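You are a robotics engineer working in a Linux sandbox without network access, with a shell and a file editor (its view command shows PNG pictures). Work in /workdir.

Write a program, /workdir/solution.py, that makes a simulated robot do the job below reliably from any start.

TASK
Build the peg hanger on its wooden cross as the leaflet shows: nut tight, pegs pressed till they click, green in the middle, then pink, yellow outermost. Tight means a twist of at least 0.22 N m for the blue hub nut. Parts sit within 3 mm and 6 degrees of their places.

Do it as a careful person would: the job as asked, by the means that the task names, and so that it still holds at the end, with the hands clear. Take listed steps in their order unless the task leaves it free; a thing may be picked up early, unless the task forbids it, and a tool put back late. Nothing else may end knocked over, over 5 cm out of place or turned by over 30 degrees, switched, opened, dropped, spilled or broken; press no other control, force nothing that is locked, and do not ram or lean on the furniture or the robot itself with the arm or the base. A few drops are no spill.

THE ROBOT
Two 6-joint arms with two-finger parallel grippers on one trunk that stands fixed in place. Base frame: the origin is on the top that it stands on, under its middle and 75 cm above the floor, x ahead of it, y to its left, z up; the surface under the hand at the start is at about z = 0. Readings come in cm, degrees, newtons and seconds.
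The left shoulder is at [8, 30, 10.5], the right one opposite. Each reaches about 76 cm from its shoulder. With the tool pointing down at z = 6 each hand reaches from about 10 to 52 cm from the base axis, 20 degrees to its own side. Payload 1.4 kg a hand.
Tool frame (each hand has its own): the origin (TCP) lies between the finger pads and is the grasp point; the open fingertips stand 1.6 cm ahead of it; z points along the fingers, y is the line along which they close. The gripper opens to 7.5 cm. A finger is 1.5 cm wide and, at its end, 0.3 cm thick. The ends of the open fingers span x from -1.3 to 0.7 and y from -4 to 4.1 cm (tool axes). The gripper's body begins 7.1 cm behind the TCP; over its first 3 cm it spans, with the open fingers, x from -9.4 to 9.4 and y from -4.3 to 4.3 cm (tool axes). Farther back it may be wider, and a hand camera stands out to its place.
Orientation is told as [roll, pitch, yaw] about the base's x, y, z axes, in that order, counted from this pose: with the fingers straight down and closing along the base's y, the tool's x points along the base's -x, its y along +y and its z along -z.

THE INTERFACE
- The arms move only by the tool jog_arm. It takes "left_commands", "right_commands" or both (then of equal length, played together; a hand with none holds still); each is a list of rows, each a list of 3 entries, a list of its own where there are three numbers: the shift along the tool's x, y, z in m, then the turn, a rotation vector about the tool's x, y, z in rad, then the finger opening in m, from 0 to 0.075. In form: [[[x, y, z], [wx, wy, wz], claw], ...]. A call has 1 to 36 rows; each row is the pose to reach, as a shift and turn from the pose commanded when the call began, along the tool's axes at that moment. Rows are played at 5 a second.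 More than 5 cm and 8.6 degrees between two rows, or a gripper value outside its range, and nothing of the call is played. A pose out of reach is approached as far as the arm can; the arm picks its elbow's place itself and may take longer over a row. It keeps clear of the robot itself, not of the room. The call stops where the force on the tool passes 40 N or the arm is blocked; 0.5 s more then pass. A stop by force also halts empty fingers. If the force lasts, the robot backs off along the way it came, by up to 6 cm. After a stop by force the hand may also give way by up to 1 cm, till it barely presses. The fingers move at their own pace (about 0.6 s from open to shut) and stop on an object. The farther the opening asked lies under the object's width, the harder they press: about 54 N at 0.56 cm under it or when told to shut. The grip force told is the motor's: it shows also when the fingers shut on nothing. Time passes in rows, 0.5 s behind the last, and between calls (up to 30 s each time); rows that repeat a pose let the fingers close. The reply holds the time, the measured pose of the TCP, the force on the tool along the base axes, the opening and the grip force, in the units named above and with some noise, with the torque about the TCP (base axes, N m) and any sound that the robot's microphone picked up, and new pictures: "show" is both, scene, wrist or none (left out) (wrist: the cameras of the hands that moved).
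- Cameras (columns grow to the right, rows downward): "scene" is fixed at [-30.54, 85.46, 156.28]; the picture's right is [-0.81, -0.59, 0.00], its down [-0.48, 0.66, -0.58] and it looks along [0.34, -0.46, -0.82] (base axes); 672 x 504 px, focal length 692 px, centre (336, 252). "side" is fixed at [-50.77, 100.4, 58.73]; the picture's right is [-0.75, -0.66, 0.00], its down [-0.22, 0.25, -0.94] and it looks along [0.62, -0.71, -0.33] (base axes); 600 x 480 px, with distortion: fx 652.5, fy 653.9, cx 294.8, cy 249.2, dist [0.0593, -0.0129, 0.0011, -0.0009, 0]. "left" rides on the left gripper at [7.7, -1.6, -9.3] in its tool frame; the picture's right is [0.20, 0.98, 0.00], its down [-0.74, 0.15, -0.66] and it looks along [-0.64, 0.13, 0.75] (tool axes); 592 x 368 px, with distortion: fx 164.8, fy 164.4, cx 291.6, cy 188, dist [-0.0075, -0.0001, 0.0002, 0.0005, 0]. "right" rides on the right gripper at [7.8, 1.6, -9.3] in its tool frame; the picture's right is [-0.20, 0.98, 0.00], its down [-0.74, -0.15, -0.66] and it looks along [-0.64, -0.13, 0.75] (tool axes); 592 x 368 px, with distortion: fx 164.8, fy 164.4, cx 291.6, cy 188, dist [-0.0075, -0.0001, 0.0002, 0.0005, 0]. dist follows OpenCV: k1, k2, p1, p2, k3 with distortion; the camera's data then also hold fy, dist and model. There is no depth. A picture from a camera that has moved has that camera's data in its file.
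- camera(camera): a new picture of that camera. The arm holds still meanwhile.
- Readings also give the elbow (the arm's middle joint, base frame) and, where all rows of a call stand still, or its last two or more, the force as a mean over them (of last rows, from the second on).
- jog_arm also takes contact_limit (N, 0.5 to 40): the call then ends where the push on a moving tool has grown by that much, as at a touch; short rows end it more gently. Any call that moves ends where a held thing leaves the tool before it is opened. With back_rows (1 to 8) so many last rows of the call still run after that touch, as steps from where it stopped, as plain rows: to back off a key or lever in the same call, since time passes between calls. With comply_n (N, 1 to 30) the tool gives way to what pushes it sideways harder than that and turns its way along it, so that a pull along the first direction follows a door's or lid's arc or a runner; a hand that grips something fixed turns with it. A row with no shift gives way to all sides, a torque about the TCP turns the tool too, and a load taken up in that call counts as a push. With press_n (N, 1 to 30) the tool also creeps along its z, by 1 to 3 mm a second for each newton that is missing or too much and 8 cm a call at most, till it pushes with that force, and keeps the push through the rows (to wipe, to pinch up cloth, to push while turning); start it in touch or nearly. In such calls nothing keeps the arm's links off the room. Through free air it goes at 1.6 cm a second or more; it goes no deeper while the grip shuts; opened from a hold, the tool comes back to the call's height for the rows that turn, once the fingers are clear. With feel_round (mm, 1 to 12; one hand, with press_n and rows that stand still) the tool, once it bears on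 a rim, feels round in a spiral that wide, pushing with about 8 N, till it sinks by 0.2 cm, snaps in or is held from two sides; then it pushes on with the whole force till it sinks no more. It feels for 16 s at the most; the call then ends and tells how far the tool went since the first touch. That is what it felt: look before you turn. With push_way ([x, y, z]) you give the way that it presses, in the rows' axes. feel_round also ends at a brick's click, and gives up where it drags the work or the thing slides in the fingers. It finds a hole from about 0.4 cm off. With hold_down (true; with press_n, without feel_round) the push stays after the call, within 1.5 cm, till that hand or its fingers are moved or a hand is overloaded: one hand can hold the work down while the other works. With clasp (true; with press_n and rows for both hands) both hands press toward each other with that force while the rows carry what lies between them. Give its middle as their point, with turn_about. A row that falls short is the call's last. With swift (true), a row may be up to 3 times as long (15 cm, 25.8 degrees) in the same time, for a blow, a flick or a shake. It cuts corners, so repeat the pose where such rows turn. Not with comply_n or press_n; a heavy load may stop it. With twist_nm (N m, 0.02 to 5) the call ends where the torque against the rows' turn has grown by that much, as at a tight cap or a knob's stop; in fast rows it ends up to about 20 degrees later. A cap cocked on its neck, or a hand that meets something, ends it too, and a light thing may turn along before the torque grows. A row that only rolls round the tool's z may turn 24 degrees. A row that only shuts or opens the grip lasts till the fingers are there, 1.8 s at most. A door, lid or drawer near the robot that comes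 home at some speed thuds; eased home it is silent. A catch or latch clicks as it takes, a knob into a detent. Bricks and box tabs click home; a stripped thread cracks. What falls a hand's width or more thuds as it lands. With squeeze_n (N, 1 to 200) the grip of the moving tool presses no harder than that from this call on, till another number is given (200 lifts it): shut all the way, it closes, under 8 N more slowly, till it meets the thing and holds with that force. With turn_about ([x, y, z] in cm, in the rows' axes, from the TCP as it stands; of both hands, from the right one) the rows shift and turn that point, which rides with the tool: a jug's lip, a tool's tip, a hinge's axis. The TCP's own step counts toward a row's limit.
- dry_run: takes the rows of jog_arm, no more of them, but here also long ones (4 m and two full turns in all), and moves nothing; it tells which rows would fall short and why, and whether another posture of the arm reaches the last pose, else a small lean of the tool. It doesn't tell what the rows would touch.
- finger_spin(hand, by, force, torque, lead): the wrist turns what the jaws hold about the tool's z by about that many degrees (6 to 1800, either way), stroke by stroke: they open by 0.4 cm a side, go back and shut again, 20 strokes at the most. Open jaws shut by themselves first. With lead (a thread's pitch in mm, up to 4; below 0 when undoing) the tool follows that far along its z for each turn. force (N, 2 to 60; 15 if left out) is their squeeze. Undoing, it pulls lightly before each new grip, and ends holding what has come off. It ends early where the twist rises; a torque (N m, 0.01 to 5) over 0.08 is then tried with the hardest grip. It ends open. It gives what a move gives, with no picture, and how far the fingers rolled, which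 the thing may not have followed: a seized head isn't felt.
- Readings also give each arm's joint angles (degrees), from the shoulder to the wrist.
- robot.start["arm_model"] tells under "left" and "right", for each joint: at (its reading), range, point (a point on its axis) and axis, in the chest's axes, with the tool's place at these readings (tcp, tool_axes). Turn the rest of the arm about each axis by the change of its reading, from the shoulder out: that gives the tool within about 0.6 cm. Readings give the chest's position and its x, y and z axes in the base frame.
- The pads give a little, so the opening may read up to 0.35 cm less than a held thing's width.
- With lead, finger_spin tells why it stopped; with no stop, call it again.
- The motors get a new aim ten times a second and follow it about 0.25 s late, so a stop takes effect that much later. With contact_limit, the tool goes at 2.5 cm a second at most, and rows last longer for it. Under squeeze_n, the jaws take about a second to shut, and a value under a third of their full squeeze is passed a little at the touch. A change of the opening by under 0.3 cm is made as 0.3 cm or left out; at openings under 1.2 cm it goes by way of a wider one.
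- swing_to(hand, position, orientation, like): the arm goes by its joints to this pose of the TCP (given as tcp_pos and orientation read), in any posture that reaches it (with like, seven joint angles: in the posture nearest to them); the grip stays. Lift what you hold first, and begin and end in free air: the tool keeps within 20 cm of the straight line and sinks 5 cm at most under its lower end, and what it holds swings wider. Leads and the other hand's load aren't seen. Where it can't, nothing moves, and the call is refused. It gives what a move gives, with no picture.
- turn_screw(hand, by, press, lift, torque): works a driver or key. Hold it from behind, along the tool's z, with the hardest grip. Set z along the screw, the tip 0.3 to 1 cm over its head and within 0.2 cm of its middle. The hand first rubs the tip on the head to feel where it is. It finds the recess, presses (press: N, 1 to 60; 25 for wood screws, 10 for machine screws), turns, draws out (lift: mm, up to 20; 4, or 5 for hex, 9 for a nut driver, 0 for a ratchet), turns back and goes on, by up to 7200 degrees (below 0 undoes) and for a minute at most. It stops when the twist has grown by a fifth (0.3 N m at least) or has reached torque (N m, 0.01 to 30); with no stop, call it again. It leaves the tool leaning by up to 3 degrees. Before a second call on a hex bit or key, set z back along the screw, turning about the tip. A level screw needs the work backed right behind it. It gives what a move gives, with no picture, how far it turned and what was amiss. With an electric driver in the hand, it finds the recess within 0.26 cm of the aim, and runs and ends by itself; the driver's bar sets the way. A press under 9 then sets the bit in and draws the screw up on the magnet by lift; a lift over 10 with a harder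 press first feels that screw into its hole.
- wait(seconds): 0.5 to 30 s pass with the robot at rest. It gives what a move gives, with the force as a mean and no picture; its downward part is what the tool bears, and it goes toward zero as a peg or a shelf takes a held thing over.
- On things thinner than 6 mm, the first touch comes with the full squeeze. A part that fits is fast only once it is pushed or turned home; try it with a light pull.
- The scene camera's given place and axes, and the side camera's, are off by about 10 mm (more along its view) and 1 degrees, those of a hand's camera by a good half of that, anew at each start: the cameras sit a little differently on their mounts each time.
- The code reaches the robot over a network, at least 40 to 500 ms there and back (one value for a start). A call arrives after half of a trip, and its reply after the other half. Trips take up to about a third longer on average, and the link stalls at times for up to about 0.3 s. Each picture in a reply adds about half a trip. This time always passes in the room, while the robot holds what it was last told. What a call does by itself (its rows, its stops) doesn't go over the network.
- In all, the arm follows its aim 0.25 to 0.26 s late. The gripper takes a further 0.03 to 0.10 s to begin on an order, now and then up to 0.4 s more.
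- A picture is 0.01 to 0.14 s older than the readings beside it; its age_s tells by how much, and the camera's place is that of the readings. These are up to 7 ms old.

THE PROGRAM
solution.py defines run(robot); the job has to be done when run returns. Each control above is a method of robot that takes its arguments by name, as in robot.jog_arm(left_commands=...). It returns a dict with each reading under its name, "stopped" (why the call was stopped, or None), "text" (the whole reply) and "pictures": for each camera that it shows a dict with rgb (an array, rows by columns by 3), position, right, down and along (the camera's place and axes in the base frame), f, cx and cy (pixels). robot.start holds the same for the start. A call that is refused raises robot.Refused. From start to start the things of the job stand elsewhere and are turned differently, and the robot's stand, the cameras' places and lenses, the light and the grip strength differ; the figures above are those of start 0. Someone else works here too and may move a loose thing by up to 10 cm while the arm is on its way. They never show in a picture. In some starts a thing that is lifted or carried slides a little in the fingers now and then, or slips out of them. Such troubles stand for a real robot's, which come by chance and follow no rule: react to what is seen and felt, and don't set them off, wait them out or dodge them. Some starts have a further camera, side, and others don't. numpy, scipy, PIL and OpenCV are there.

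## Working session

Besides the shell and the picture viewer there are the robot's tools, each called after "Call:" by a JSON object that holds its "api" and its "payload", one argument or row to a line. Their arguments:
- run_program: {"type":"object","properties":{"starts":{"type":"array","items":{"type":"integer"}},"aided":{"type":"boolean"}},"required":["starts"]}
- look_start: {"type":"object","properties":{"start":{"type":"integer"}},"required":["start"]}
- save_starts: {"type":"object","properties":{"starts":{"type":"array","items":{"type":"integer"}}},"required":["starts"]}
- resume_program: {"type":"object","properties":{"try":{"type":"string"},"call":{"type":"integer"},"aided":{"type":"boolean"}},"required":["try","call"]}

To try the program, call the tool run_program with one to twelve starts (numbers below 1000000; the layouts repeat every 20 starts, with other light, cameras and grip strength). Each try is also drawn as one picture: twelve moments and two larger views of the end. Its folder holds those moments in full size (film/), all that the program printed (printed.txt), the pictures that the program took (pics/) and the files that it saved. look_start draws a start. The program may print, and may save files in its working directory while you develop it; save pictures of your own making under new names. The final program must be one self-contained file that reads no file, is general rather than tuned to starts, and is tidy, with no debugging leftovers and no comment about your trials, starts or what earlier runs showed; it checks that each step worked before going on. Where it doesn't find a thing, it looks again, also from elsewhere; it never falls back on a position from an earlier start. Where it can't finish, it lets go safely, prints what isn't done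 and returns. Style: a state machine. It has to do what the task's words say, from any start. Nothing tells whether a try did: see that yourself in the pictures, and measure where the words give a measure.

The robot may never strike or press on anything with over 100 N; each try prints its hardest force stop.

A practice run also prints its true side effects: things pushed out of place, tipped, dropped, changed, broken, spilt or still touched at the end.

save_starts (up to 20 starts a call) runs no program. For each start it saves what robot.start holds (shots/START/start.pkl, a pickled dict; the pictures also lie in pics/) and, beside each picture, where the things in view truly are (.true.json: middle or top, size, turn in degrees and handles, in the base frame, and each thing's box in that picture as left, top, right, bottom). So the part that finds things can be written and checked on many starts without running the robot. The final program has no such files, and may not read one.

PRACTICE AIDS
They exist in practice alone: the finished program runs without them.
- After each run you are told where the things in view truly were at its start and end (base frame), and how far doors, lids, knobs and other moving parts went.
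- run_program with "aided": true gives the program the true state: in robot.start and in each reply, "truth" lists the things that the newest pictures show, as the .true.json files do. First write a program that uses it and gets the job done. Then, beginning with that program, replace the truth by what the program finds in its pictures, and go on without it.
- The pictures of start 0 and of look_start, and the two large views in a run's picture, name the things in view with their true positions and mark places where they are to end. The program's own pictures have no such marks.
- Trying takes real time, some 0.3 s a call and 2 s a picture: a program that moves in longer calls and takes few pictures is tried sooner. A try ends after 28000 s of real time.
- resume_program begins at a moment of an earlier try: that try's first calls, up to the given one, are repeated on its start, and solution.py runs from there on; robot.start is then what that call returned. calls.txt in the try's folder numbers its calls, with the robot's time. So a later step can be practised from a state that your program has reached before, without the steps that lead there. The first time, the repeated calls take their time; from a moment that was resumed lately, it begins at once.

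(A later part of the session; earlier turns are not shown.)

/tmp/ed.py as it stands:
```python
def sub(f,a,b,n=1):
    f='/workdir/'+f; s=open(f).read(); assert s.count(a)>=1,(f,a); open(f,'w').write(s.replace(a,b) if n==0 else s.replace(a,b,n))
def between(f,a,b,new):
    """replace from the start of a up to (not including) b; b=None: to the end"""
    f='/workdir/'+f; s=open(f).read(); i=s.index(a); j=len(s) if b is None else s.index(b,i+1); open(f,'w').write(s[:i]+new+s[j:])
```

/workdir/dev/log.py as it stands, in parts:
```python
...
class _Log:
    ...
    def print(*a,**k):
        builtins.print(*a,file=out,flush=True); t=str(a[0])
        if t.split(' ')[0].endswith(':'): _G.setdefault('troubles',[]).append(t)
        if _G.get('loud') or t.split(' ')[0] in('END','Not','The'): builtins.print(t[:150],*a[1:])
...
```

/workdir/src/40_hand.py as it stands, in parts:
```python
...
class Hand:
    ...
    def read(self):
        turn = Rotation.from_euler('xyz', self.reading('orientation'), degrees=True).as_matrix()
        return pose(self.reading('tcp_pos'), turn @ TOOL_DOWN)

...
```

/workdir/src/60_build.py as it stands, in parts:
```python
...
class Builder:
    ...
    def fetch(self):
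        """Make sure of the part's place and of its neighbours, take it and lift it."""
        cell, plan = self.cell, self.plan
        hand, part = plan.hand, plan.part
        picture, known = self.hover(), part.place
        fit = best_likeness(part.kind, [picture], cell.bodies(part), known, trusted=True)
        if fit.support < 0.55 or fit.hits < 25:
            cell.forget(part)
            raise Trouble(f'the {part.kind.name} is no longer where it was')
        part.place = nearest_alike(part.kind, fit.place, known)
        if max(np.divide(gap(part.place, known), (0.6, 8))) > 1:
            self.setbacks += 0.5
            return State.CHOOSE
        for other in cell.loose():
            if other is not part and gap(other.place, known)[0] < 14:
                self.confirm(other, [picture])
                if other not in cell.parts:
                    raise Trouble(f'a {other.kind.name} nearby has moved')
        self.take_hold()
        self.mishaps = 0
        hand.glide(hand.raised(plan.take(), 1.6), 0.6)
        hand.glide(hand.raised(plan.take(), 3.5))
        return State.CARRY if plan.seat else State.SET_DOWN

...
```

View /workdir/v/a.png

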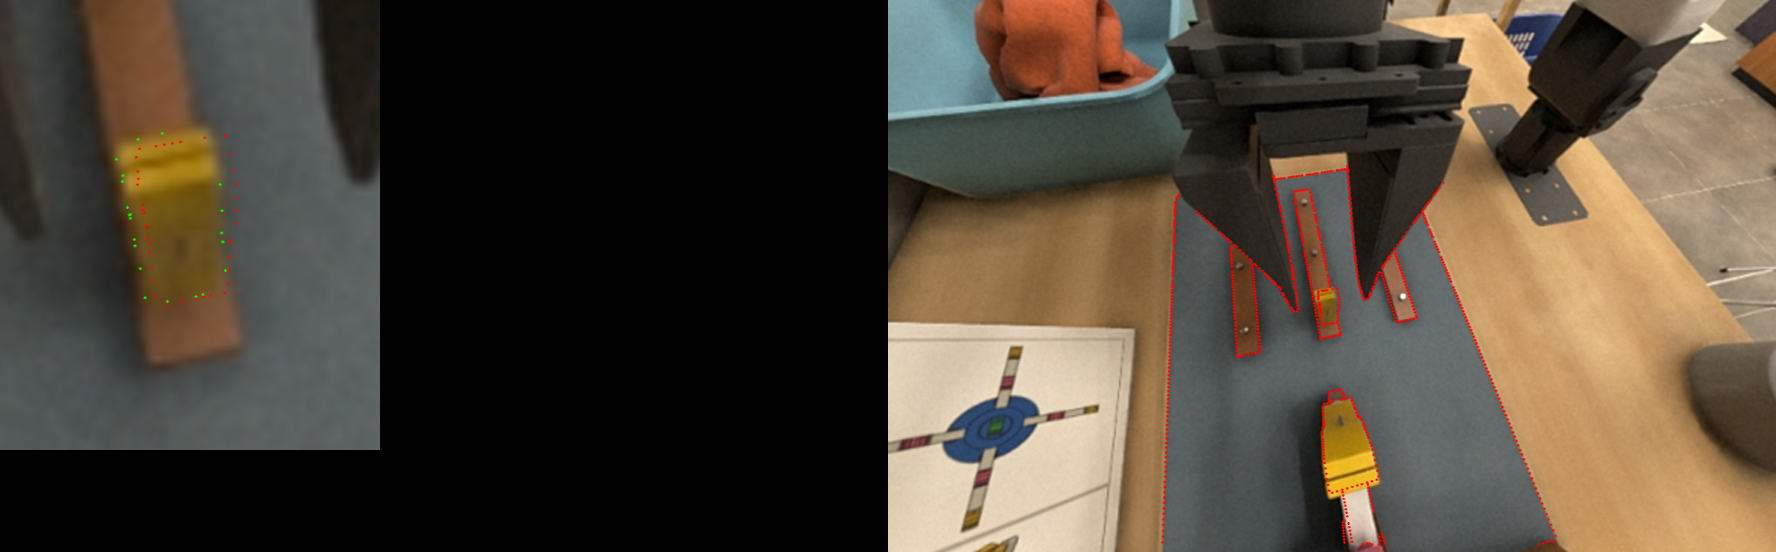

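```bash
cd /workdir; sed -i 's/if fit.support < 0.55 or fit.hits < 25:/if fit.support < 0.55 or fit.hits < 14:/' src/60_build.py; awk 'length>120{print FILENAME":"FNR": "$0}' src/*.py; cat src/30_vision.py
```

```text
src/20_kin.py:80:     levers = [(np.cross(EZ, at - f[..., :3, 3]) * (f[..., :3, :3] @ axis)).sum(-1) for f, axis in zip(frames, JOINT_AXES)]
src/35_find.py:95:         shown &= np.linalg.norm(points - self.picture.pose[:3, 3], axis=-1) < self.ground[cell[..., 1], cell[..., 0]] + 0.3
src/35_find.py:104:                 cv2.circle(mask, np.round(centre).astype(int).tolist(), int(radius * self.picture.focal[0] / z + 1.5), 1, -1)
src/35_find.py:129:         middles, turns = middles[chosen] + noise[:, :3], Rotation.from_rotvec(noise[:, 3:] / 4).as_matrix() @ turns[chosen]
src/35_find.py:170:         new = fit_part(kind, pictures, bodies, start, info, pose(apply(start, kind.middle)), (4, 2) if rests else (5, 2.5))
src/35_find.py:172:         return new.score + 0.03 * (rests + same) + 0.05 * min(new.place[2, 2], 0) + 0.3 * kind.restfulness(new.place), new
src/40_hand.py:206:             return [[(x[:3] / 100).tolist(), x[3:].tolist(), hand.opening / 100] for x in np.array(twists) * (hand is self)]
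src/40_hand.py:364:                     pose(spot, rot(np.cross(out, EZ), tilt) @ rot(EZ, heading(out) - turn) @ TOOL_DOWN) @ pose((0, 0, -d)))
src/45_cell.py:81:         quality, lines = (np.concatenate(a) for a in zip(*(hand.coverage(hand.overviews, spots) for hand in self.hands)))
src/60_build.py:383:             twists.append(hand.turn(nut.place[:3, 3], -1.5 if twists[-1] > TWIST else -2 if twists[-1] > 0.15 else -3.5))
# ---------------------------------------------------------------------------
# Vision: outlines of known shapes are matched to colour edges
# ---------------------------------------------------------------------------
# Per colour: mean and deviation of log(R/G), log(B/G) and log brightness.
COLOUR_MEAN = np.array([
    [0.23, -0.39, 4.72], [-0.06, 0.03, 4.38], [0.41, -0.46, 4.18], [-0.62, 0.50, 4.40],
    [0.04, -0.07, 5.00], [0.73, 0.21, 4.50], [0.26, -1.55, 4.45], [-0.72, -0.72, 4.05],
    [0.08, -0.10, 3.80]])
COLOUR_DEV = np.array([
    [0.05, 0.07, 0.30], [0.05, 0.05, 0.30], [0.08, 0.14, 0.50], [0.22, 0.12, 0.45],
    [0.04, 0.05, 0.38], [0.18, 0.14, 0.40], [0.08, 0.42, 0.40], [0.22, 0.22, 0.35],
    [0.06, 0.07, 0.33]])


def tint(rgb):
    log = np.log(rgb + 6.0)
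    return np.stack([log[..., 0] - log[..., 1], log[..., 2] - log[..., 1],
                     np.log(rgb.mean(-1) + 6.0)], -1)


def sample(image, pixels):
    flat = pixels.reshape(-1, pixels.shape[-2], 2).astype(np.float32)
    out = cv2.remap(image, flat[..., 0], flat[..., 1], cv2.INTER_LINEAR, borderMode=cv2.BORDER_REPLICATE)
    return out.reshape(pixels.shape[:-1] + image.shape[2:])


def trace(bodies, origin, rays):
    """Distance, colour and index of the body, a (shape, pose), that each ray meets first."""
    depth = np.full(len(rays), np.inf)
    colour, owner = np.full(len(rays), OTHER), np.full(len(rays), -1)
    for index, (shape, place) in enumerate(bodies):
        distance, solid = shape.cast(apply(inverse(place), origin), rays @ place[:3, :3])
        nearer = distance < depth
        depth[nearer], colour[nearer], owner[nearer] = distance[nearer], shape.colours[solid[nearer]], index
    return depth, colour, owner


class Picture:
    """An undistorted picture. `pose` is the camera's, in whatever frame the bodies are given."""

    def __init__(self, data, balance=None):
        self.focal = np.array([data['f'], data.get('fy', data['f'])])
        self.centre = np.array([data['cx'], data['cy']])
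        rgb = np.asarray(data['rgb'], np.float32)
        self.size = np.array(rgb.shape[1::-1])
        if data.get('dist') is not None:
            k = np.array([[self.focal[0], 0, self.centre[0]], [0, self.focal[1], self.centre[1]], [0, 0, 1]])
            maps = cv2.initUndistortRectifyMap(k, np.asarray(data['dist'], float), None, k,
                                               rgb.shape[1::-1], cv2.CV_32FC1)
            rgb = cv2.remap(rgb, *maps, cv2.INTER_CUBIC, borderMode=cv2.BORDER_REPLICATE).clip(0, 255)
        self.rgb = rgb
        axes = np.array([data['right'], data['down'], data['along']]).T
        self.told = pose(data['position'], Rotation.from_matrix(axes).as_matrix())
        self.pose, self.located, self.hands = self.told, False, []
        self.balance = np.zeros(3) if balance is None else balance

    def project(self, seen):
        """Pixels of points that are given in the camera's frame."""
        return seen[..., :2] / np.maximum(seen[..., 2:], 1e-3) * self.focal + self.centre

    def pixels(self, points):
        return self.project(apply(inverse(self.pose), points))

    def rays(self, pixels):
        flat = (pixels - self.centre) / self.focal
        return unit(np.concatenate([flat, np.ones_like(flat[..., :1])], -1)) @ self.pose[:3, :3].T

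    def inside(self, pixels, margin=0):
        return ((pixels >= margin) & (pixels <= self.size - 1 - margin)).all(-1)

    def on_level(self, pixels, height):
        """Where the rays through these pixels meet a level plane."""
        rays, origin = self.rays(pixels), self.pose[:3, 3]
        return origin + rays * ((height - origin[2]) / np.minimum(rays[..., 2:], -1e-3))

    def chances(self, rgb):
        """Chance of each colour class (the last: none of them) for these RGB values."""
        z = (tint(rgb)[..., None, :] - self.balance - COLOUR_MEAN) / COLOUR_DEV
        like = (1 + (z * z).sum(-1) / 8) ** -5.5 / COLOUR_DEV.prod(1) ** 0.5
        like = np.concatenate([like, np.full_like(like[..., :1], 0.02)], -1)
        return like / like.sum(-1, keepdims=True)

    def chance_map(self, step=1):
        """The same for every `step`-th pixel of the slightly smoothed picture."""
        rgb = cv2.GaussianBlur(self.rgb, None, 0.4 + 0.3 * step)[::step, ::step]
        return np.concatenate([self.chances(rows).astype(np.float32) for rows in np.array_split(rgb, 16)])

    def render(self, bodies, pixels):
        return trace(bodies, self.pose[:3, 3], self.rays(pixels))

    def marks(self, bodies, step):
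        """A grid of pixels with the point, colour and body that the model shows at each."""
        pixels = np.stack(np.meshgrid(*(np.arange(step / 2, n, step) for n in self.size)), -1).reshape(-1, 2)
        depth, colour, owner = self.render(bodies, pixels)
        hit = owner >= 0
        return pixels[hit], self.pose[:3, 3] + self.rays(pixels[hit]) * depth[hit, None], colour[hit], owner[hit]

    def rebalance(self, bodies):
        """Take the colour cast and exposure from where mat, table and fingers should show."""
        pixels, _, colour, _ = self.marks(bodies, 12)
        off = tint(sample(self.rgb, pixels)) - COLOUR_MEAN[np.minimum(colour, DARK)]
        casts = [np.median(off[colour == c], 0) if (colour == c).sum() > 25 else self.balance
                 for c in (MAT, TABLE, DARK)]
        self.balance = np.clip(np.median(casts, 0), (-0.15, -0.2, -0.6), (0.15, 0.2, 0.6))

    def outline(self, bodies, index, spacing):
        """Visible outline of one body: edge point numbers, pixels, outward normals, both colours."""
        shape, place = bodies[index]
        to_camera = inverse(self.pose) @ place
        facing = shape.normals @ inverse(to_camera)[:3, 3] > shape.offsets
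        ids = np.flatnonzero(facing[shape.edges[:, 2]] != facing[shape.edges[:, 3]])
        seen = apply(to_camera, shape.points[ids])
        pixels = self.project(seen)
        keep = np.flatnonzero((seen[:, 2] > 1.5) & self.inside(pixels, 4))
        cells = np.c_[pixels[keep] // spacing, shape.edges[ids[keep], 4]].astype(int) @ [1, 1000, 1000000]
        keep = keep[np.unique(cells, return_index=True)[1]]
        ids, seen, pixels = ids[keep], seen[keep], pixels[keep]
        along = self.project(seen + 0.01 * shape.tangents[ids] @ to_camera[:3, :3].T) - pixels
        normals = unit(np.c_[along[:, 1], -along[:, 0]] + 1e-12)
        behind = np.where(facing[shape.edges[ids, 2]], shape.edges[ids, 3], shape.edges[ids, 2])
        front = shape.edges[ids, 2] + shape.edges[ids, 3] - behind
        outward = (shape.normals[front] + shape.normals[behind]) @ to_camera[:3, :3].T
        grazing = unit(np.cross(seen, shape.tangents[ids] @ to_camera[:3, :3].T))
        grazing *= np.sign((grazing * outward).sum(1))[:, None]
        normals *= np.sign(((self.project(seen + 0.01 * grazing) - pixels) * normals).sum(1))[:, None]
        probes = pixels[:, None] + np.array([-2.0, -0.4, 0.4, 2.2])[:, None] * normals[:, None]
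        depth, colour, owner = (a.reshape(-1, 4) for a in self.render(bodies, probes.reshape(-1, 2)))
        range_ = np.linalg.norm(seen, axis=1)
        own = shape.colours[shape.edges[ids, 4]]
        keep = ((owner[:, 1] == index) & (colour[:, 0] == own) & (colour[:, 1] == own)
                & (colour[:, 2] != own) & (colour[:, 3] == colour[:, 2]) & (depth[:, 2] > range_ - 0.6)
                & (depth[:, 1] > range_ - 2.0) & ((own != WHITE) | (colour[:, 2] != OTHER)))
        return ids[keep], pixels[keep], normals[keep], own[keep], colour[keep, 2]

    def sharpness(self, bodies):
        """Information that the outline of the first body would give about its pose."""
        shape, place = bodies[0]
        ids, pixels, normals, _, _ = self.outline(bodies, 0, 3)
        _, slope = self.misses(place, np.zeros(6), shape.points[ids], pixels, normals)
        return slope.T @ slope * 10 / (len(ids) + 30)

    def misses(self, frame, x, points, pixels, normals):
        """By how many pixels points, twisted by `x` in a frame, miss their edges; and the slope of that."""
        to_camera = inverse(self.pose) @ frame
        spokes = points @ from_twist(x)[:3, :3].T
        seen = apply(to_camera, spokes + x[:3])
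        scaled = normals * self.focal / seen[:, 2:]
        pull = np.c_[scaled, -(scaled * seen[:, :2]).sum(1) / seen[:, 2]] @ to_camera[:3, :3]
        return ((self.project(seen) - pixels) * normals).sum(1), np.hstack([pull, np.cross(spokes, pull)])

    def match(self, bodies, index, reach, spacing=4):
        """Seek each outline point's edge within `reach` pixels. Weight 0 marks a miss."""
        ids, pixels, normals, inner, outer = self.outline(bodies, index, spacing)
        count = len(ids)
        if not count:
            return ids, pixels, normals, np.zeros(0)
        half = int(np.ceil(reach * 2))
        steps = np.arange(-half - 5, half + 6) / 2
        line = pixels[:, None] + steps[:, None] * normals[:, None]
        side = normals[:, None, ::-1] * [1, -1]
        rgb = sum(sample(self.rgb, line + k * side) for k in (-1, 0, 1)) / 3
        rgb = ndimage.uniform_filter1d(rgb, 3, axis=1, mode='nearest'), rgb
        chance, rows = self.chances(rgb[0]), np.arange(count)
        is_inner = chance[rows, :, inner]
        is_outer = np.where((outer == OTHER)[:, None], 1 - is_inner, chance[rows, :, outer])
        before, after = slice(1, -9), slice(9, -1)
        score = (np.maximum(is_inner[:, before] - is_inner[:, after], 0)
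                 * (0.25 + 0.75 * np.maximum(is_outer[:, after] - is_outer[:, before], 0)))
        jump = np.linalg.norm(rgb[0][:, 7:-3] - rgb[0][:, 3:-7], axis=2)
        best = (score * np.sqrt(jump) * (1 - 0.4 * (steps[5:-5] / max(reach, 3)) ** 2)).argmax(1)
        window = rgb[1][rows[:, None], best[:, None] + np.arange(11)]
        contrast = np.linalg.norm(window[:, :2].mean(1) - window[:, -2:].mean(1), axis=1)
        light = (window + 12) ** 1.4
        a, b = light[:, :2].mean(1, keepdims=True), light[:, -2:].mean(1, keepdims=True)
        cover = ((light[:, 2:9] - b) * (a - b)).sum(2) / (((a - b) ** 2).sum(2) + 1)
        offset = steps[5 + best] + 0.5 * cover.clip(-0.15, 1.15).sum(1) - 1.75
        weight = np.where(score[rows, best] > 0.12, np.minimum(score[rows, best] * 2, 1), 0)
        return ids, pixels + offset[:, None] * normals, normals, weight * np.minimum(contrast / 20, 1)


class Fit:
    """Pose of a rigid group of bodies that best explains the pictures.

    views: (picture, the other bodies in it). The prior is `place`, known as well as `info`
    says about the axes of `frame`. The first `traced` bodies of the group are matched.
    """

    def __init__(self, views, group, place, info, frame=None, reaches=(8, 4, 2.5), traced=1,
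                 spacing=3, start=None):
        frame = place if frame is None else frame
        rest = inverse(frame) @ place
        x = np.zeros(6) if start is None else to_twist(inverse(frame) @ start @ inverse(rest))
        for reach in reaches:
            now, found = frame @ from_twist(x) @ rest, []
            for picture, others in views:
                bodies = [(shape, now @ local) for shape, local in group] + others
                parts = [picture.match(bodies, k, reach, spacing) for k in range(traced)]
                points = np.vstack([apply(rest @ group[k][1], group[k][0].points[part[0]])
                                    for k, part in enumerate(parts)])
                _, pixels, normals, weight = (np.concatenate(column) for column in zip(*parts))
                found.append((picture, (points, pixels, normals), weight))
            weight = np.concatenate([weight for _, _, weight in found])
            for scale in np.geomspace(max(reach / 2, 0.7), max(reach / 8, 0.45), 5):
                misses = [picture.misses(frame, x, *matched) for picture, matched, _ in found]
                miss, slope = (np.concatenate(column) for column in zip(*misses))
                trust = weight / (1 + (miss / scale) ** 2) ** 1.5 / max(scale, 0.8) ** 2
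                self.info = info + slope.T @ (slope * trust[:, None])
                x = x - np.linalg.solve(self.info, slope.T @ (trust * miss) + info @ x)
        self.place = from_twist(to_twist(frame @ from_twist(x) @ rest))
        self.hits = int(((weight > 0.1) & (np.abs(miss) < 1.0)).sum())
        self.count, self.support = len(miss), self.hits / max(len(miss), 1)
        self.precision = self.hits / max((weight > 0.1).sum(), 1)
        self.score = ((weight > 0.1) * np.exp(-(miss / 2) ** 2)).sum() / (self.count + 15)
        self.good = self.support > 0.5 and self.hits > 15
        self.absent = self.support < 0.3 and self.count > 30
```

```bash
cd /workdir; cat src/10_geom.py src/20_kin.py
```

```text
# ---------------------------------------------------------------------------
# Poses (4 x 4 matrices, centimetres)
# ---------------------------------------------------------------------------
EX, EY, EZ = np.eye(3)
TOOL_DOWN = np.diag([-1.0, 1.0, -1.0])


def unit(v):
    return v / np.linalg.norm(v, axis=-1, keepdims=True)


def batches(rows, size):
    return (rows[k:k + size] for k in range(0, len(rows), size))


def rot(axis, degrees):
    return Rotation.from_rotvec(unit(np.asarray(axis, float)) * np.radians(degrees)).as_matrix()


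def pose(position=(0, 0, 0), turn=None):
    out = np.eye(4)
    out[:3, 3] = position
    if turn is not None:
        out[:3, :3] = turn
    return out


def inverse(a):
    return pose(-a[:3, :3].T @ a[:3, 3], a[:3, :3].T)


def apply(a, points):
    """Points as seen from the outer frame of one pose, or of each in a stack."""
    shift = a[:3, 3] if a.ndim == 2 else a[..., None, :3, 3]
    return np.asarray(points, float) @ a[..., :3, :3].swapaxes(-1, -2) + shift


def from_twist(x):
    return pose(x[:3], Rotation.from_rotvec(x[3:]).as_matrix())


def to_twist(a):
    return np.r_[a[:3, 3], Rotation.from_matrix(a[:3, :3]).as_rotvec()]


def turned(a, point, axis, degrees):
    """A pose turned about an axis through a point, both in the outer frame."""
    return pose(point, rot(axis, degrees)) @ pose(-np.asarray(point, float)) @ a


def shifted(a, shift):
    """One pose, or a stack of them, moved along the outer frame's axes."""
    return pose(shift) @ a


def gap(a, b):
    """Distance (cm) and angle (degrees) between two poses."""
    x = to_twist(inverse(a) @ b)
    return np.linalg.norm(x[:3]), np.degrees(np.linalg.norm(x[3:]))


def angle(u, v):
    return np.degrees(np.arccos(np.clip(unit(u) @ unit(v), -1, 1)))


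def heading(v):
    return np.degrees(np.arctan2(v[1], v[0]))


def wrap(degrees):
    return (degrees + 180) % 360 - 180


def spread(cm, degrees):
    """Information matrix of a pose that is known this well along and about its own axes."""
    return np.diag(1 / np.r_[np.ones(3) * cm, np.ones(3) * np.radians(degrees)] ** 2)


# ---------------------------------------------------------------------------
# Shapes: unions of convex solids
# ---------------------------------------------------------------------------
TABLE, MAT, WOOD, BLUE, WHITE, PINK, YELLOW, GREEN, DARK, OTHER = range(10)


def loft(lower, upper, colour, traced=True):
    """Convex solid between two polygons; only traced solids lend their outline to a fit."""
    return np.asarray(lower, float), np.asarray(upper, float), colour, traced


def prism(outline, z0, z1, colour, traced=True):
    outline = np.asarray(outline, float)
    one = np.ones((len(outline), 1))
    return loft(np.hstack([outline, z0 * one]), np.hstack([outline, z1 * one]), colour, traced)


def box(x0, x1, y0, y1, z0, z1, colour, traced=True):
    return prism([(x0, y0), (x1, y0), (x1, y1), (x0, y1)], z0, z1, colour, traced)


def arc(x, y, radius, start=0, sweep=360, n=12):
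    a = np.radians(start + np.linspace(0, sweep, n, endpoint=sweep < 360))
    return np.c_[x + radius * np.cos(a), y + radius * np.sin(a)]


def rounded(x0, x1, y0, y1, r):
    return np.vstack([arc(x1 - r, y1 - r, r, 0, 90, 4), arc(x0 + r, y1 - r, r, 90, 90, 4),
                      arc(x0 + r, y0 + r, r, 180, 90, 4), arc(x1 - r, y0 + r, r, 270, 90, 4)])


def cylinder(radius, z0, z1, colour, x=0, n=12, traced=True):
    return prism(arc(x, 0, radius, n=n), z0, z1, colour, traced)


def moved(solid, a):
    return (apply(a, solid[0]), apply(a, solid[1])) + solid[2:]


class Shape:
    """Convex solids as planes (for rays) and as points along their edges."""

    def __init__(self, solids, spacing=0.2):
        corners, normals, offsets, first, edges = [], [], [], [], []
        for index, (lower, upper, _, traced) in enumerate(solids):
            n, v, f = len(lower), len(corners), len(normals)
            middle = (lower.mean(0) + upper.mean(0)) / 2
            faces = np.concatenate([[lower[[0, n // 3, 2 * n // 3]], upper[[0, n // 3, 2 * n // 3]]],
                                    np.stack([lower, np.roll(lower, -1, 0), upper], 1)])
            outward = unit(np.cross(faces[:, 1] - faces[:, 0], faces[:, 2] - faces[:, 0]))
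            outward *= np.sign((outward * (faces[:, 0] - middle)).sum(1))[:, None]
            normals += list(outward)
            offsets += list((outward * faces[:, 0]).sum(1))
            corners += list(lower) + list(upper)
            first.append(f)
            for k in range(n if traced else 0):
                j, side = (k + 1) % n, f + 2 + k
                edges += [(v + k, v + j, f, side, index), (v + n + k, v + n + j, f + 1, side, index),
                          (v + j, v + n + j, side, f + 2 + j, index)]
        self.corners, self.normals, self.offsets = np.array(corners), np.array(normals), np.array(offsets)
        self.first = np.array(first)
        self.colours = np.array([s[2] for s in solids])
        self.middle = (self.corners.min(0) + self.corners.max(0)) / 2
        self.radius = np.linalg.norm(self.corners - self.middle, axis=1).max()
        edges = np.array(edges, int).reshape(-1, 5)
        span = self.corners[edges[:, 1]] - self.corners[edges[:, 0]]
        counts = np.maximum(1, np.round(np.linalg.norm(span, axis=1) / spacing)).astype(int)
        self.edges = np.repeat(edges, counts, axis=0)
        self.share = np.concatenate([(np.arange(c) + 0.5) / c for c in counts] or [np.zeros(0)])
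        span = np.repeat(span, counts, axis=0)
        self.points = self.corners[self.edges[:, 0]] + self.share[:, None] * span
        self.tangents = unit(span)

    def cast(self, origin, rays):
        """Distance along each unit ray to the first solid (inf for a miss), and that solid."""
        distance, solid = np.full(len(rays), np.inf), np.zeros(len(rays), int)
        to_middle = self.middle - origin
        along = rays @ to_middle
        near = np.flatnonzero(to_middle @ to_middle - np.maximum(along, 0) ** 2 < self.radius ** 2)
        for some in batches(near, 3000):
            slope = (rays[some] @ self.normals.T).astype(np.float32)
            slope[slope == 0] = 1e-9
            t = (self.offsets - self.normals @ origin).astype(np.float32) / slope
            enter = np.maximum.reduceat(np.where(slope < 0, t, -np.inf), self.first, axis=1)
            leave = np.minimum.reduceat(np.where(slope > 0, t, np.inf), self.first, axis=1)
            enter[(enter >= leave) | (enter <= 0)] = np.inf
            distance[some], solid[some] = enter.min(1), enter.argmin(1)
        return distance, solid


def block(x0, x1, y0, y1, z0, z1, place=np.eye(4), corner=0):
    """A box to keep clear of: pose, half sizes and the radius of its upright corners."""
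    middle = (x0 + x1) / 2, (y0 + y1) / 2, (z0 + z1) / 2
    return place @ pose(middle), (x1 - middle[0], y1 - middle[1], z1 - middle[2], corner)


def drum(radius, z0, z1, x=0):
    return block(x - radius, x + radius, -radius, radius, z0, z1, corner=radius)


class Obstacles:
    def __init__(self, blocks):
        back = np.array([inverse(place) for place, _ in blocks], np.float32)
        sizes = np.array([size for _, size in blocks], np.float32).T
        self.axes, self.shifts = back[:, :3, :3].transpose(1, 2, 0), back[:, :3, 3].T[:, None]
        self.corners = sizes[3]
        self.cores = (sizes[:3] - np.outer((1, 1, 0), self.corners)).astype(np.float32)[:, None]

    def distance(self, points):
        """Distance of each point from the nearest block; 0 inside one."""
        flat, out = points.reshape(-1, 3).astype(np.float32), []
        for some in batches(flat, 1000):
            x, y, z = np.maximum(np.abs(some @ self.axes + self.shifts) - self.cores, 0)
            out.append((np.maximum(np.sqrt(x * x + y * y) - self.corners, 0) ** 2 + z * z).min(1))
        return np.sqrt(np.concatenate(out)).reshape(points.shape[:-1])
# ---------------------------------------------------------------------------
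# Kinematics of one arm, in the frame of its shoulder's swing axis
# ---------------------------------------------------------------------------
SHOULDER_OFFSET, UPPER_ARM, FOREARM, FOREARM_OFFSET = 2.0, 26.4, 24.5, 6.0
WRIST, HAND, CRANK = 7.39, 16.64, 4.41
JOINT_AXES = np.array([EZ, EY, EY, EY, -EX, EZ])
JOINT_SKEWS = [np.pad(np.cross(np.eye(3), axis), (0, 1)) for axis in JOINT_AXES]
JOINT_OFFSETS = np.array([(0, 0, 0), (SHOULDER_OFFSET, 0, 0), (0, 0, UPPER_ARM),
                          (-FOREARM_OFFSET, 0, FOREARM), (0, 0, WRIST), (0, 0, 0)])
JOINT_LOW = np.array([-140, -80, 29, -86, -80, -115])
JOINT_HIGH = np.array([140, 110, 160, 87, 80, 115])
JOINT_STIFFNESS = np.array([80, 80, 80, 10, 10, 10])  # N m per radian
FOOT = Obstacles([block(-20, 4.2, -11, 11, -20, -4.3)])


def joints_for(tools):
    """Joint angles (degrees) of one tool pose or of a stack of them; NaN where out of reach."""
    x, z = tools[..., :3, 0], tools[..., :3, 2]
    wrist = tools[..., :3, 3] - HAND * z - CRANK * x
    swing = np.arctan2(wrist[..., 1], wrist[..., 0])
    out = np.stack([np.cos(swing), np.sin(swing), 0 * swing], -1)
    pitch = np.arctan2((z * out).sum(-1), z[..., 2]) % (2 * np.pi)
    r = np.hypot(wrist[..., 0], wrist[..., 1]) - SHOULDER_OFFSET - WRIST * np.sin(pitch)
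    h = wrist[..., 2] - WRIST * np.cos(pitch)
    fore = np.hypot(FOREARM, FOREARM_OFFSET)
    cosine = (r * r + h * h - UPPER_ARM ** 2 - fore ** 2) / (2 * UPPER_ARM * fore)
    bend = np.where(np.abs(cosine) < 1, np.arccos(np.clip(cosine, -1, 1)), np.nan)
    shoulder = np.arctan2(r, h) - np.arctan2(fore * np.sin(bend), UPPER_ARM + fore * np.cos(bend))
    elbow = bend + np.arctan2(FOREARM_OFFSET, FOREARM)
    sideways = np.arcsin(np.clip((z * np.cross(EZ, out)).sum(-1), -1, 1))
    zero = np.cos(pitch)[..., None] * out - np.sin(pitch)[..., None] * EZ
    roll = np.arctan2((x * np.cross(z, zero)).sum(-1), (x * zero).sum(-1))
    return np.degrees(np.stack([swing, shoulder, elbow, pitch - shoulder - elbow, sideways, roll], -1))


def leeway(joints):
    """Degrees that the tightest joint has left; negative where a pose is out of reach.

    A wrist that comes over the shoulder's swing axis counts as one more limit.
    """
    upper, fore, wrist = np.moveaxis(np.radians(joints[..., 1:4]).cumsum(-1), -1, 0)
    out = (SHOULDER_OFFSET + UPPER_ARM * np.sin(upper) + FOREARM * np.sin(fore) - FOREARM_OFFSET * np.cos(fore)
           + WRIST * np.sin(wrist))
    left = np.minimum(joints - JOINT_LOW, JOINT_HIGH - joints).min(-1)
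    return np.nan_to_num(np.minimum(left, 2 * (out - 5)), nan=-99)


def chain(joints):
    """Frames of the six joints and of the tool, for one set of angles or for a stack."""
    frame, frames = np.eye(4), []
    for k in range(6):
        a, skew = np.radians(joints[..., k, None, None]), JOINT_SKEWS[k]
        frame = frame @ (pose(JOINT_OFFSETS[k]) + np.sin(a) * skew + (1 - np.cos(a)) * (skew @ skew))
        frames.append(frame)
    return frames + [frame @ pose((CRANK, 0, HAND))]


def through(stops):
    """Joint angles in small steps from each of these stops to the next."""
    counts = 2 + (np.abs(np.diff(stops, axis=0) * (1, 1, 1, 0.6, 0.6, 0.3)).max(1) / 1.5).astype(int)
    return np.vstack([stops[0]] + [np.linspace(a, b, n)[1:] for a, b, n in zip(stops, stops[1:], counts)])


def from_itself(joints, points):
    """Distance of points in the tool's frame from the arm's own foot, shoulder and upper arm."""
    _, shoulder, *_, tool = chain(joints)
    points = apply(tool, points)
    off, way = points - shoulder[:, None, :3, 3], shoulder[:, None, :3, 2]
    aside = off - way * (off * way).sum(2, keepdims=True).clip(0, UPPER_ARM)
    return np.min([FOOT.distance(points), np.linalg.norm(off, axis=2) - 5.0, np.linalg.norm(aside, axis=2) - 3.6], 0)


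def flex(joints, point):
    """Degrees by which the joints have to be told farther, per newton, to push straight down.

    `point`, in the tool's frame, is where the push acts.
    """
    frames = chain(joints)
    at = frames[6][..., :3, :3] @ point + frames[6][..., :3, 3]
    levers = [(np.cross(EZ, at - f[..., :3, 3]) * (f[..., :3, :3] @ axis)).sum(-1) for f, axis in zip(frames, JOINT_AXES)]
    return np.degrees(np.stack(levers, -1) / 100 / JOINT_STIFFNESS)


def gravity_torques(joints):
    """About what each joint bears of the arm's own weight (N m)."""
    frames = chain(joints)
    at = np.stack([f[..., :3, 3] for f in frames], -2)
    weights = [(1, 0.12, (at[..., 1, :] + at[..., 2, :]) / 2), (2, 0.10, (at[..., 2, :] + at[..., 3, :]) / 2),
               (3, 0.085, at[..., 4, :]), (5, 0.07, at[..., 5, :] + 7 * frames[5][..., :3, 2])]
    return np.stack([sum(w * (np.cross(EZ, p - at[..., k, :]) * (frames[k][..., :3, :3] @ JOINT_AXES[k])).sum(-1)
                         for link, w, p in weights if link >= k) for k in range(6)], -1)


class Calibration:
    """Kalman filter for where the tool truly is, in the board's frame, at given joint readings.

    Its state: six joint offsets, six joint compliances, and small poses of base and tool.
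    """
    DOUBT = np.r_[[1.5, 1.5, 1.5, 2.0, 2.5, 2.0], [0.0, 0.2, 0.3, 1.0, 3.0, 0.0],
                  [3.0, 3.0, 0.2], np.radians([0.7, 0.9, 3.0]), [0.15] * 3, np.radians([0.4] * 3)]
    PLAY = np.r_[[0.07] * 3, np.radians([0.15, 0.15, 0.25])]

    def __init__(self, base, joints):
        """The readings are taken to be right within millimetres in position, but not in angle."""
        self.origin = base
        self.state, self.doubt = np.zeros(24), np.diag(self.DOUBT ** 2)
        slope = self._slope(joints)[:3]
        slope[:, 12:18] = 0
        gain = self.doubt @ slope.T @ np.linalg.inv(slope @ self.doubt @ slope.T + np.eye(3) * 0.5 ** 2)
        self.doubt = self.doubt - gain @ slope @ self.doubt

    def base(self, state=None):
        return self.origin @ from_twist((self.state if state is None else state)[12:18])

    def frames(self, joints, state=None):
        x = self.state if state is None else state
        frames = [self.base(x) @ f for f in chain(joints + x[:6] + x[6:12] * gravity_torques(joints))]
        return frames[:6] + [frames[6] @ from_twist(x[18:])]

    def tool(self, joints, state=None):
        return self.frames(joints, state)[6]

    def joints(self, tools):
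        """The joint readings at which the tool has these true poses."""
        joints = free = joints_for(inverse(self.base()) @ tools @ inverse(from_twist(self.state[18:]))) - self.state[:6]
        for _ in range(2):
            joints = free - self.state[6:12] * gravity_torques(np.nan_to_num(joints))
        return joints

    def _slope(self, joints):
        back = inverse(self.tool(joints))
        return np.array([to_twist(back @ self.tool(joints, self.state + d)) for d in np.eye(24) * 1e-4]).T * 1e4

    def info(self, joints):
        """How well the tool's pose is known at these readings, about its own axes."""
        slope = self._slope(joints)
        return np.linalg.inv(slope @ self.doubt @ slope.T + np.diag(self.PLAY ** 2))

    def learn(self, joints, seen, info):
        """Take in a fit of the tool's pose that had this filter's own forecast as its prior."""
        forecast = self.info(joints)
        gain = self.doubt @ self._slope(joints).T @ forecast
        self.state = self.state + gain @ to_twist(inverse(self.tool(joints)) @ seen)
        self.doubt = (self.doubt - gain @ (np.linalg.inv(forecast) - np.linalg.inv(info)) @ gain.T
                      + np.diag((0.004 * self.DOUBT) ** 2))
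```

```bash
cd /workdir; cat dev/ed.py; python - <<'E'
exec(open('/workdir/dev/ed.py').read())
import re,glob
s='\n'.join(open(f).read() for f in sorted(glob.glob('src/*.py')))
names=set(re.findall(r'def (\w+)',s))|set(re.findall(r'\b[A-Z][A-Z_]{2,}\b',s))|set(re.findall(r'self\.(\w+)',s))
print([n for n in sorted(names) if len(re.findall(r'\b'+n+r'\b',s))<2])
E
python -m pyflakes --version 2>&1 | head -1
```

```text
import os
def _p(f): return '/workdir/'+f if os.path.exists('/workdir/'+f) else '/workdir/src/'+f
def sub(f,a,b,n=1):
    f=_p(f); s=open(f).read(); assert s.count(a)>=1,(f,a); open(f,'w').write(s.replace(a,b) if n==0 else s.replace(a,b,n))
def between(f,a,b,new):
    """replace from the start of a up to (not including) b; b=None: to the end"""
    f=_p(f); s=open(f).read(); i=s.index(a); j=len(s) if b is None else s.index(b,i+1); open(f,'w').write(s[:i]+new+s[j:])
['INTER_CUBIC', 'INTER_LINEAR', 'RGB', 'align', 'carry', 'choose', 'fetch', 'on_level', 'screw', 'straighten', 'survey', 'tighten', 'wrap']
python3.13: No module named pyflakes
```

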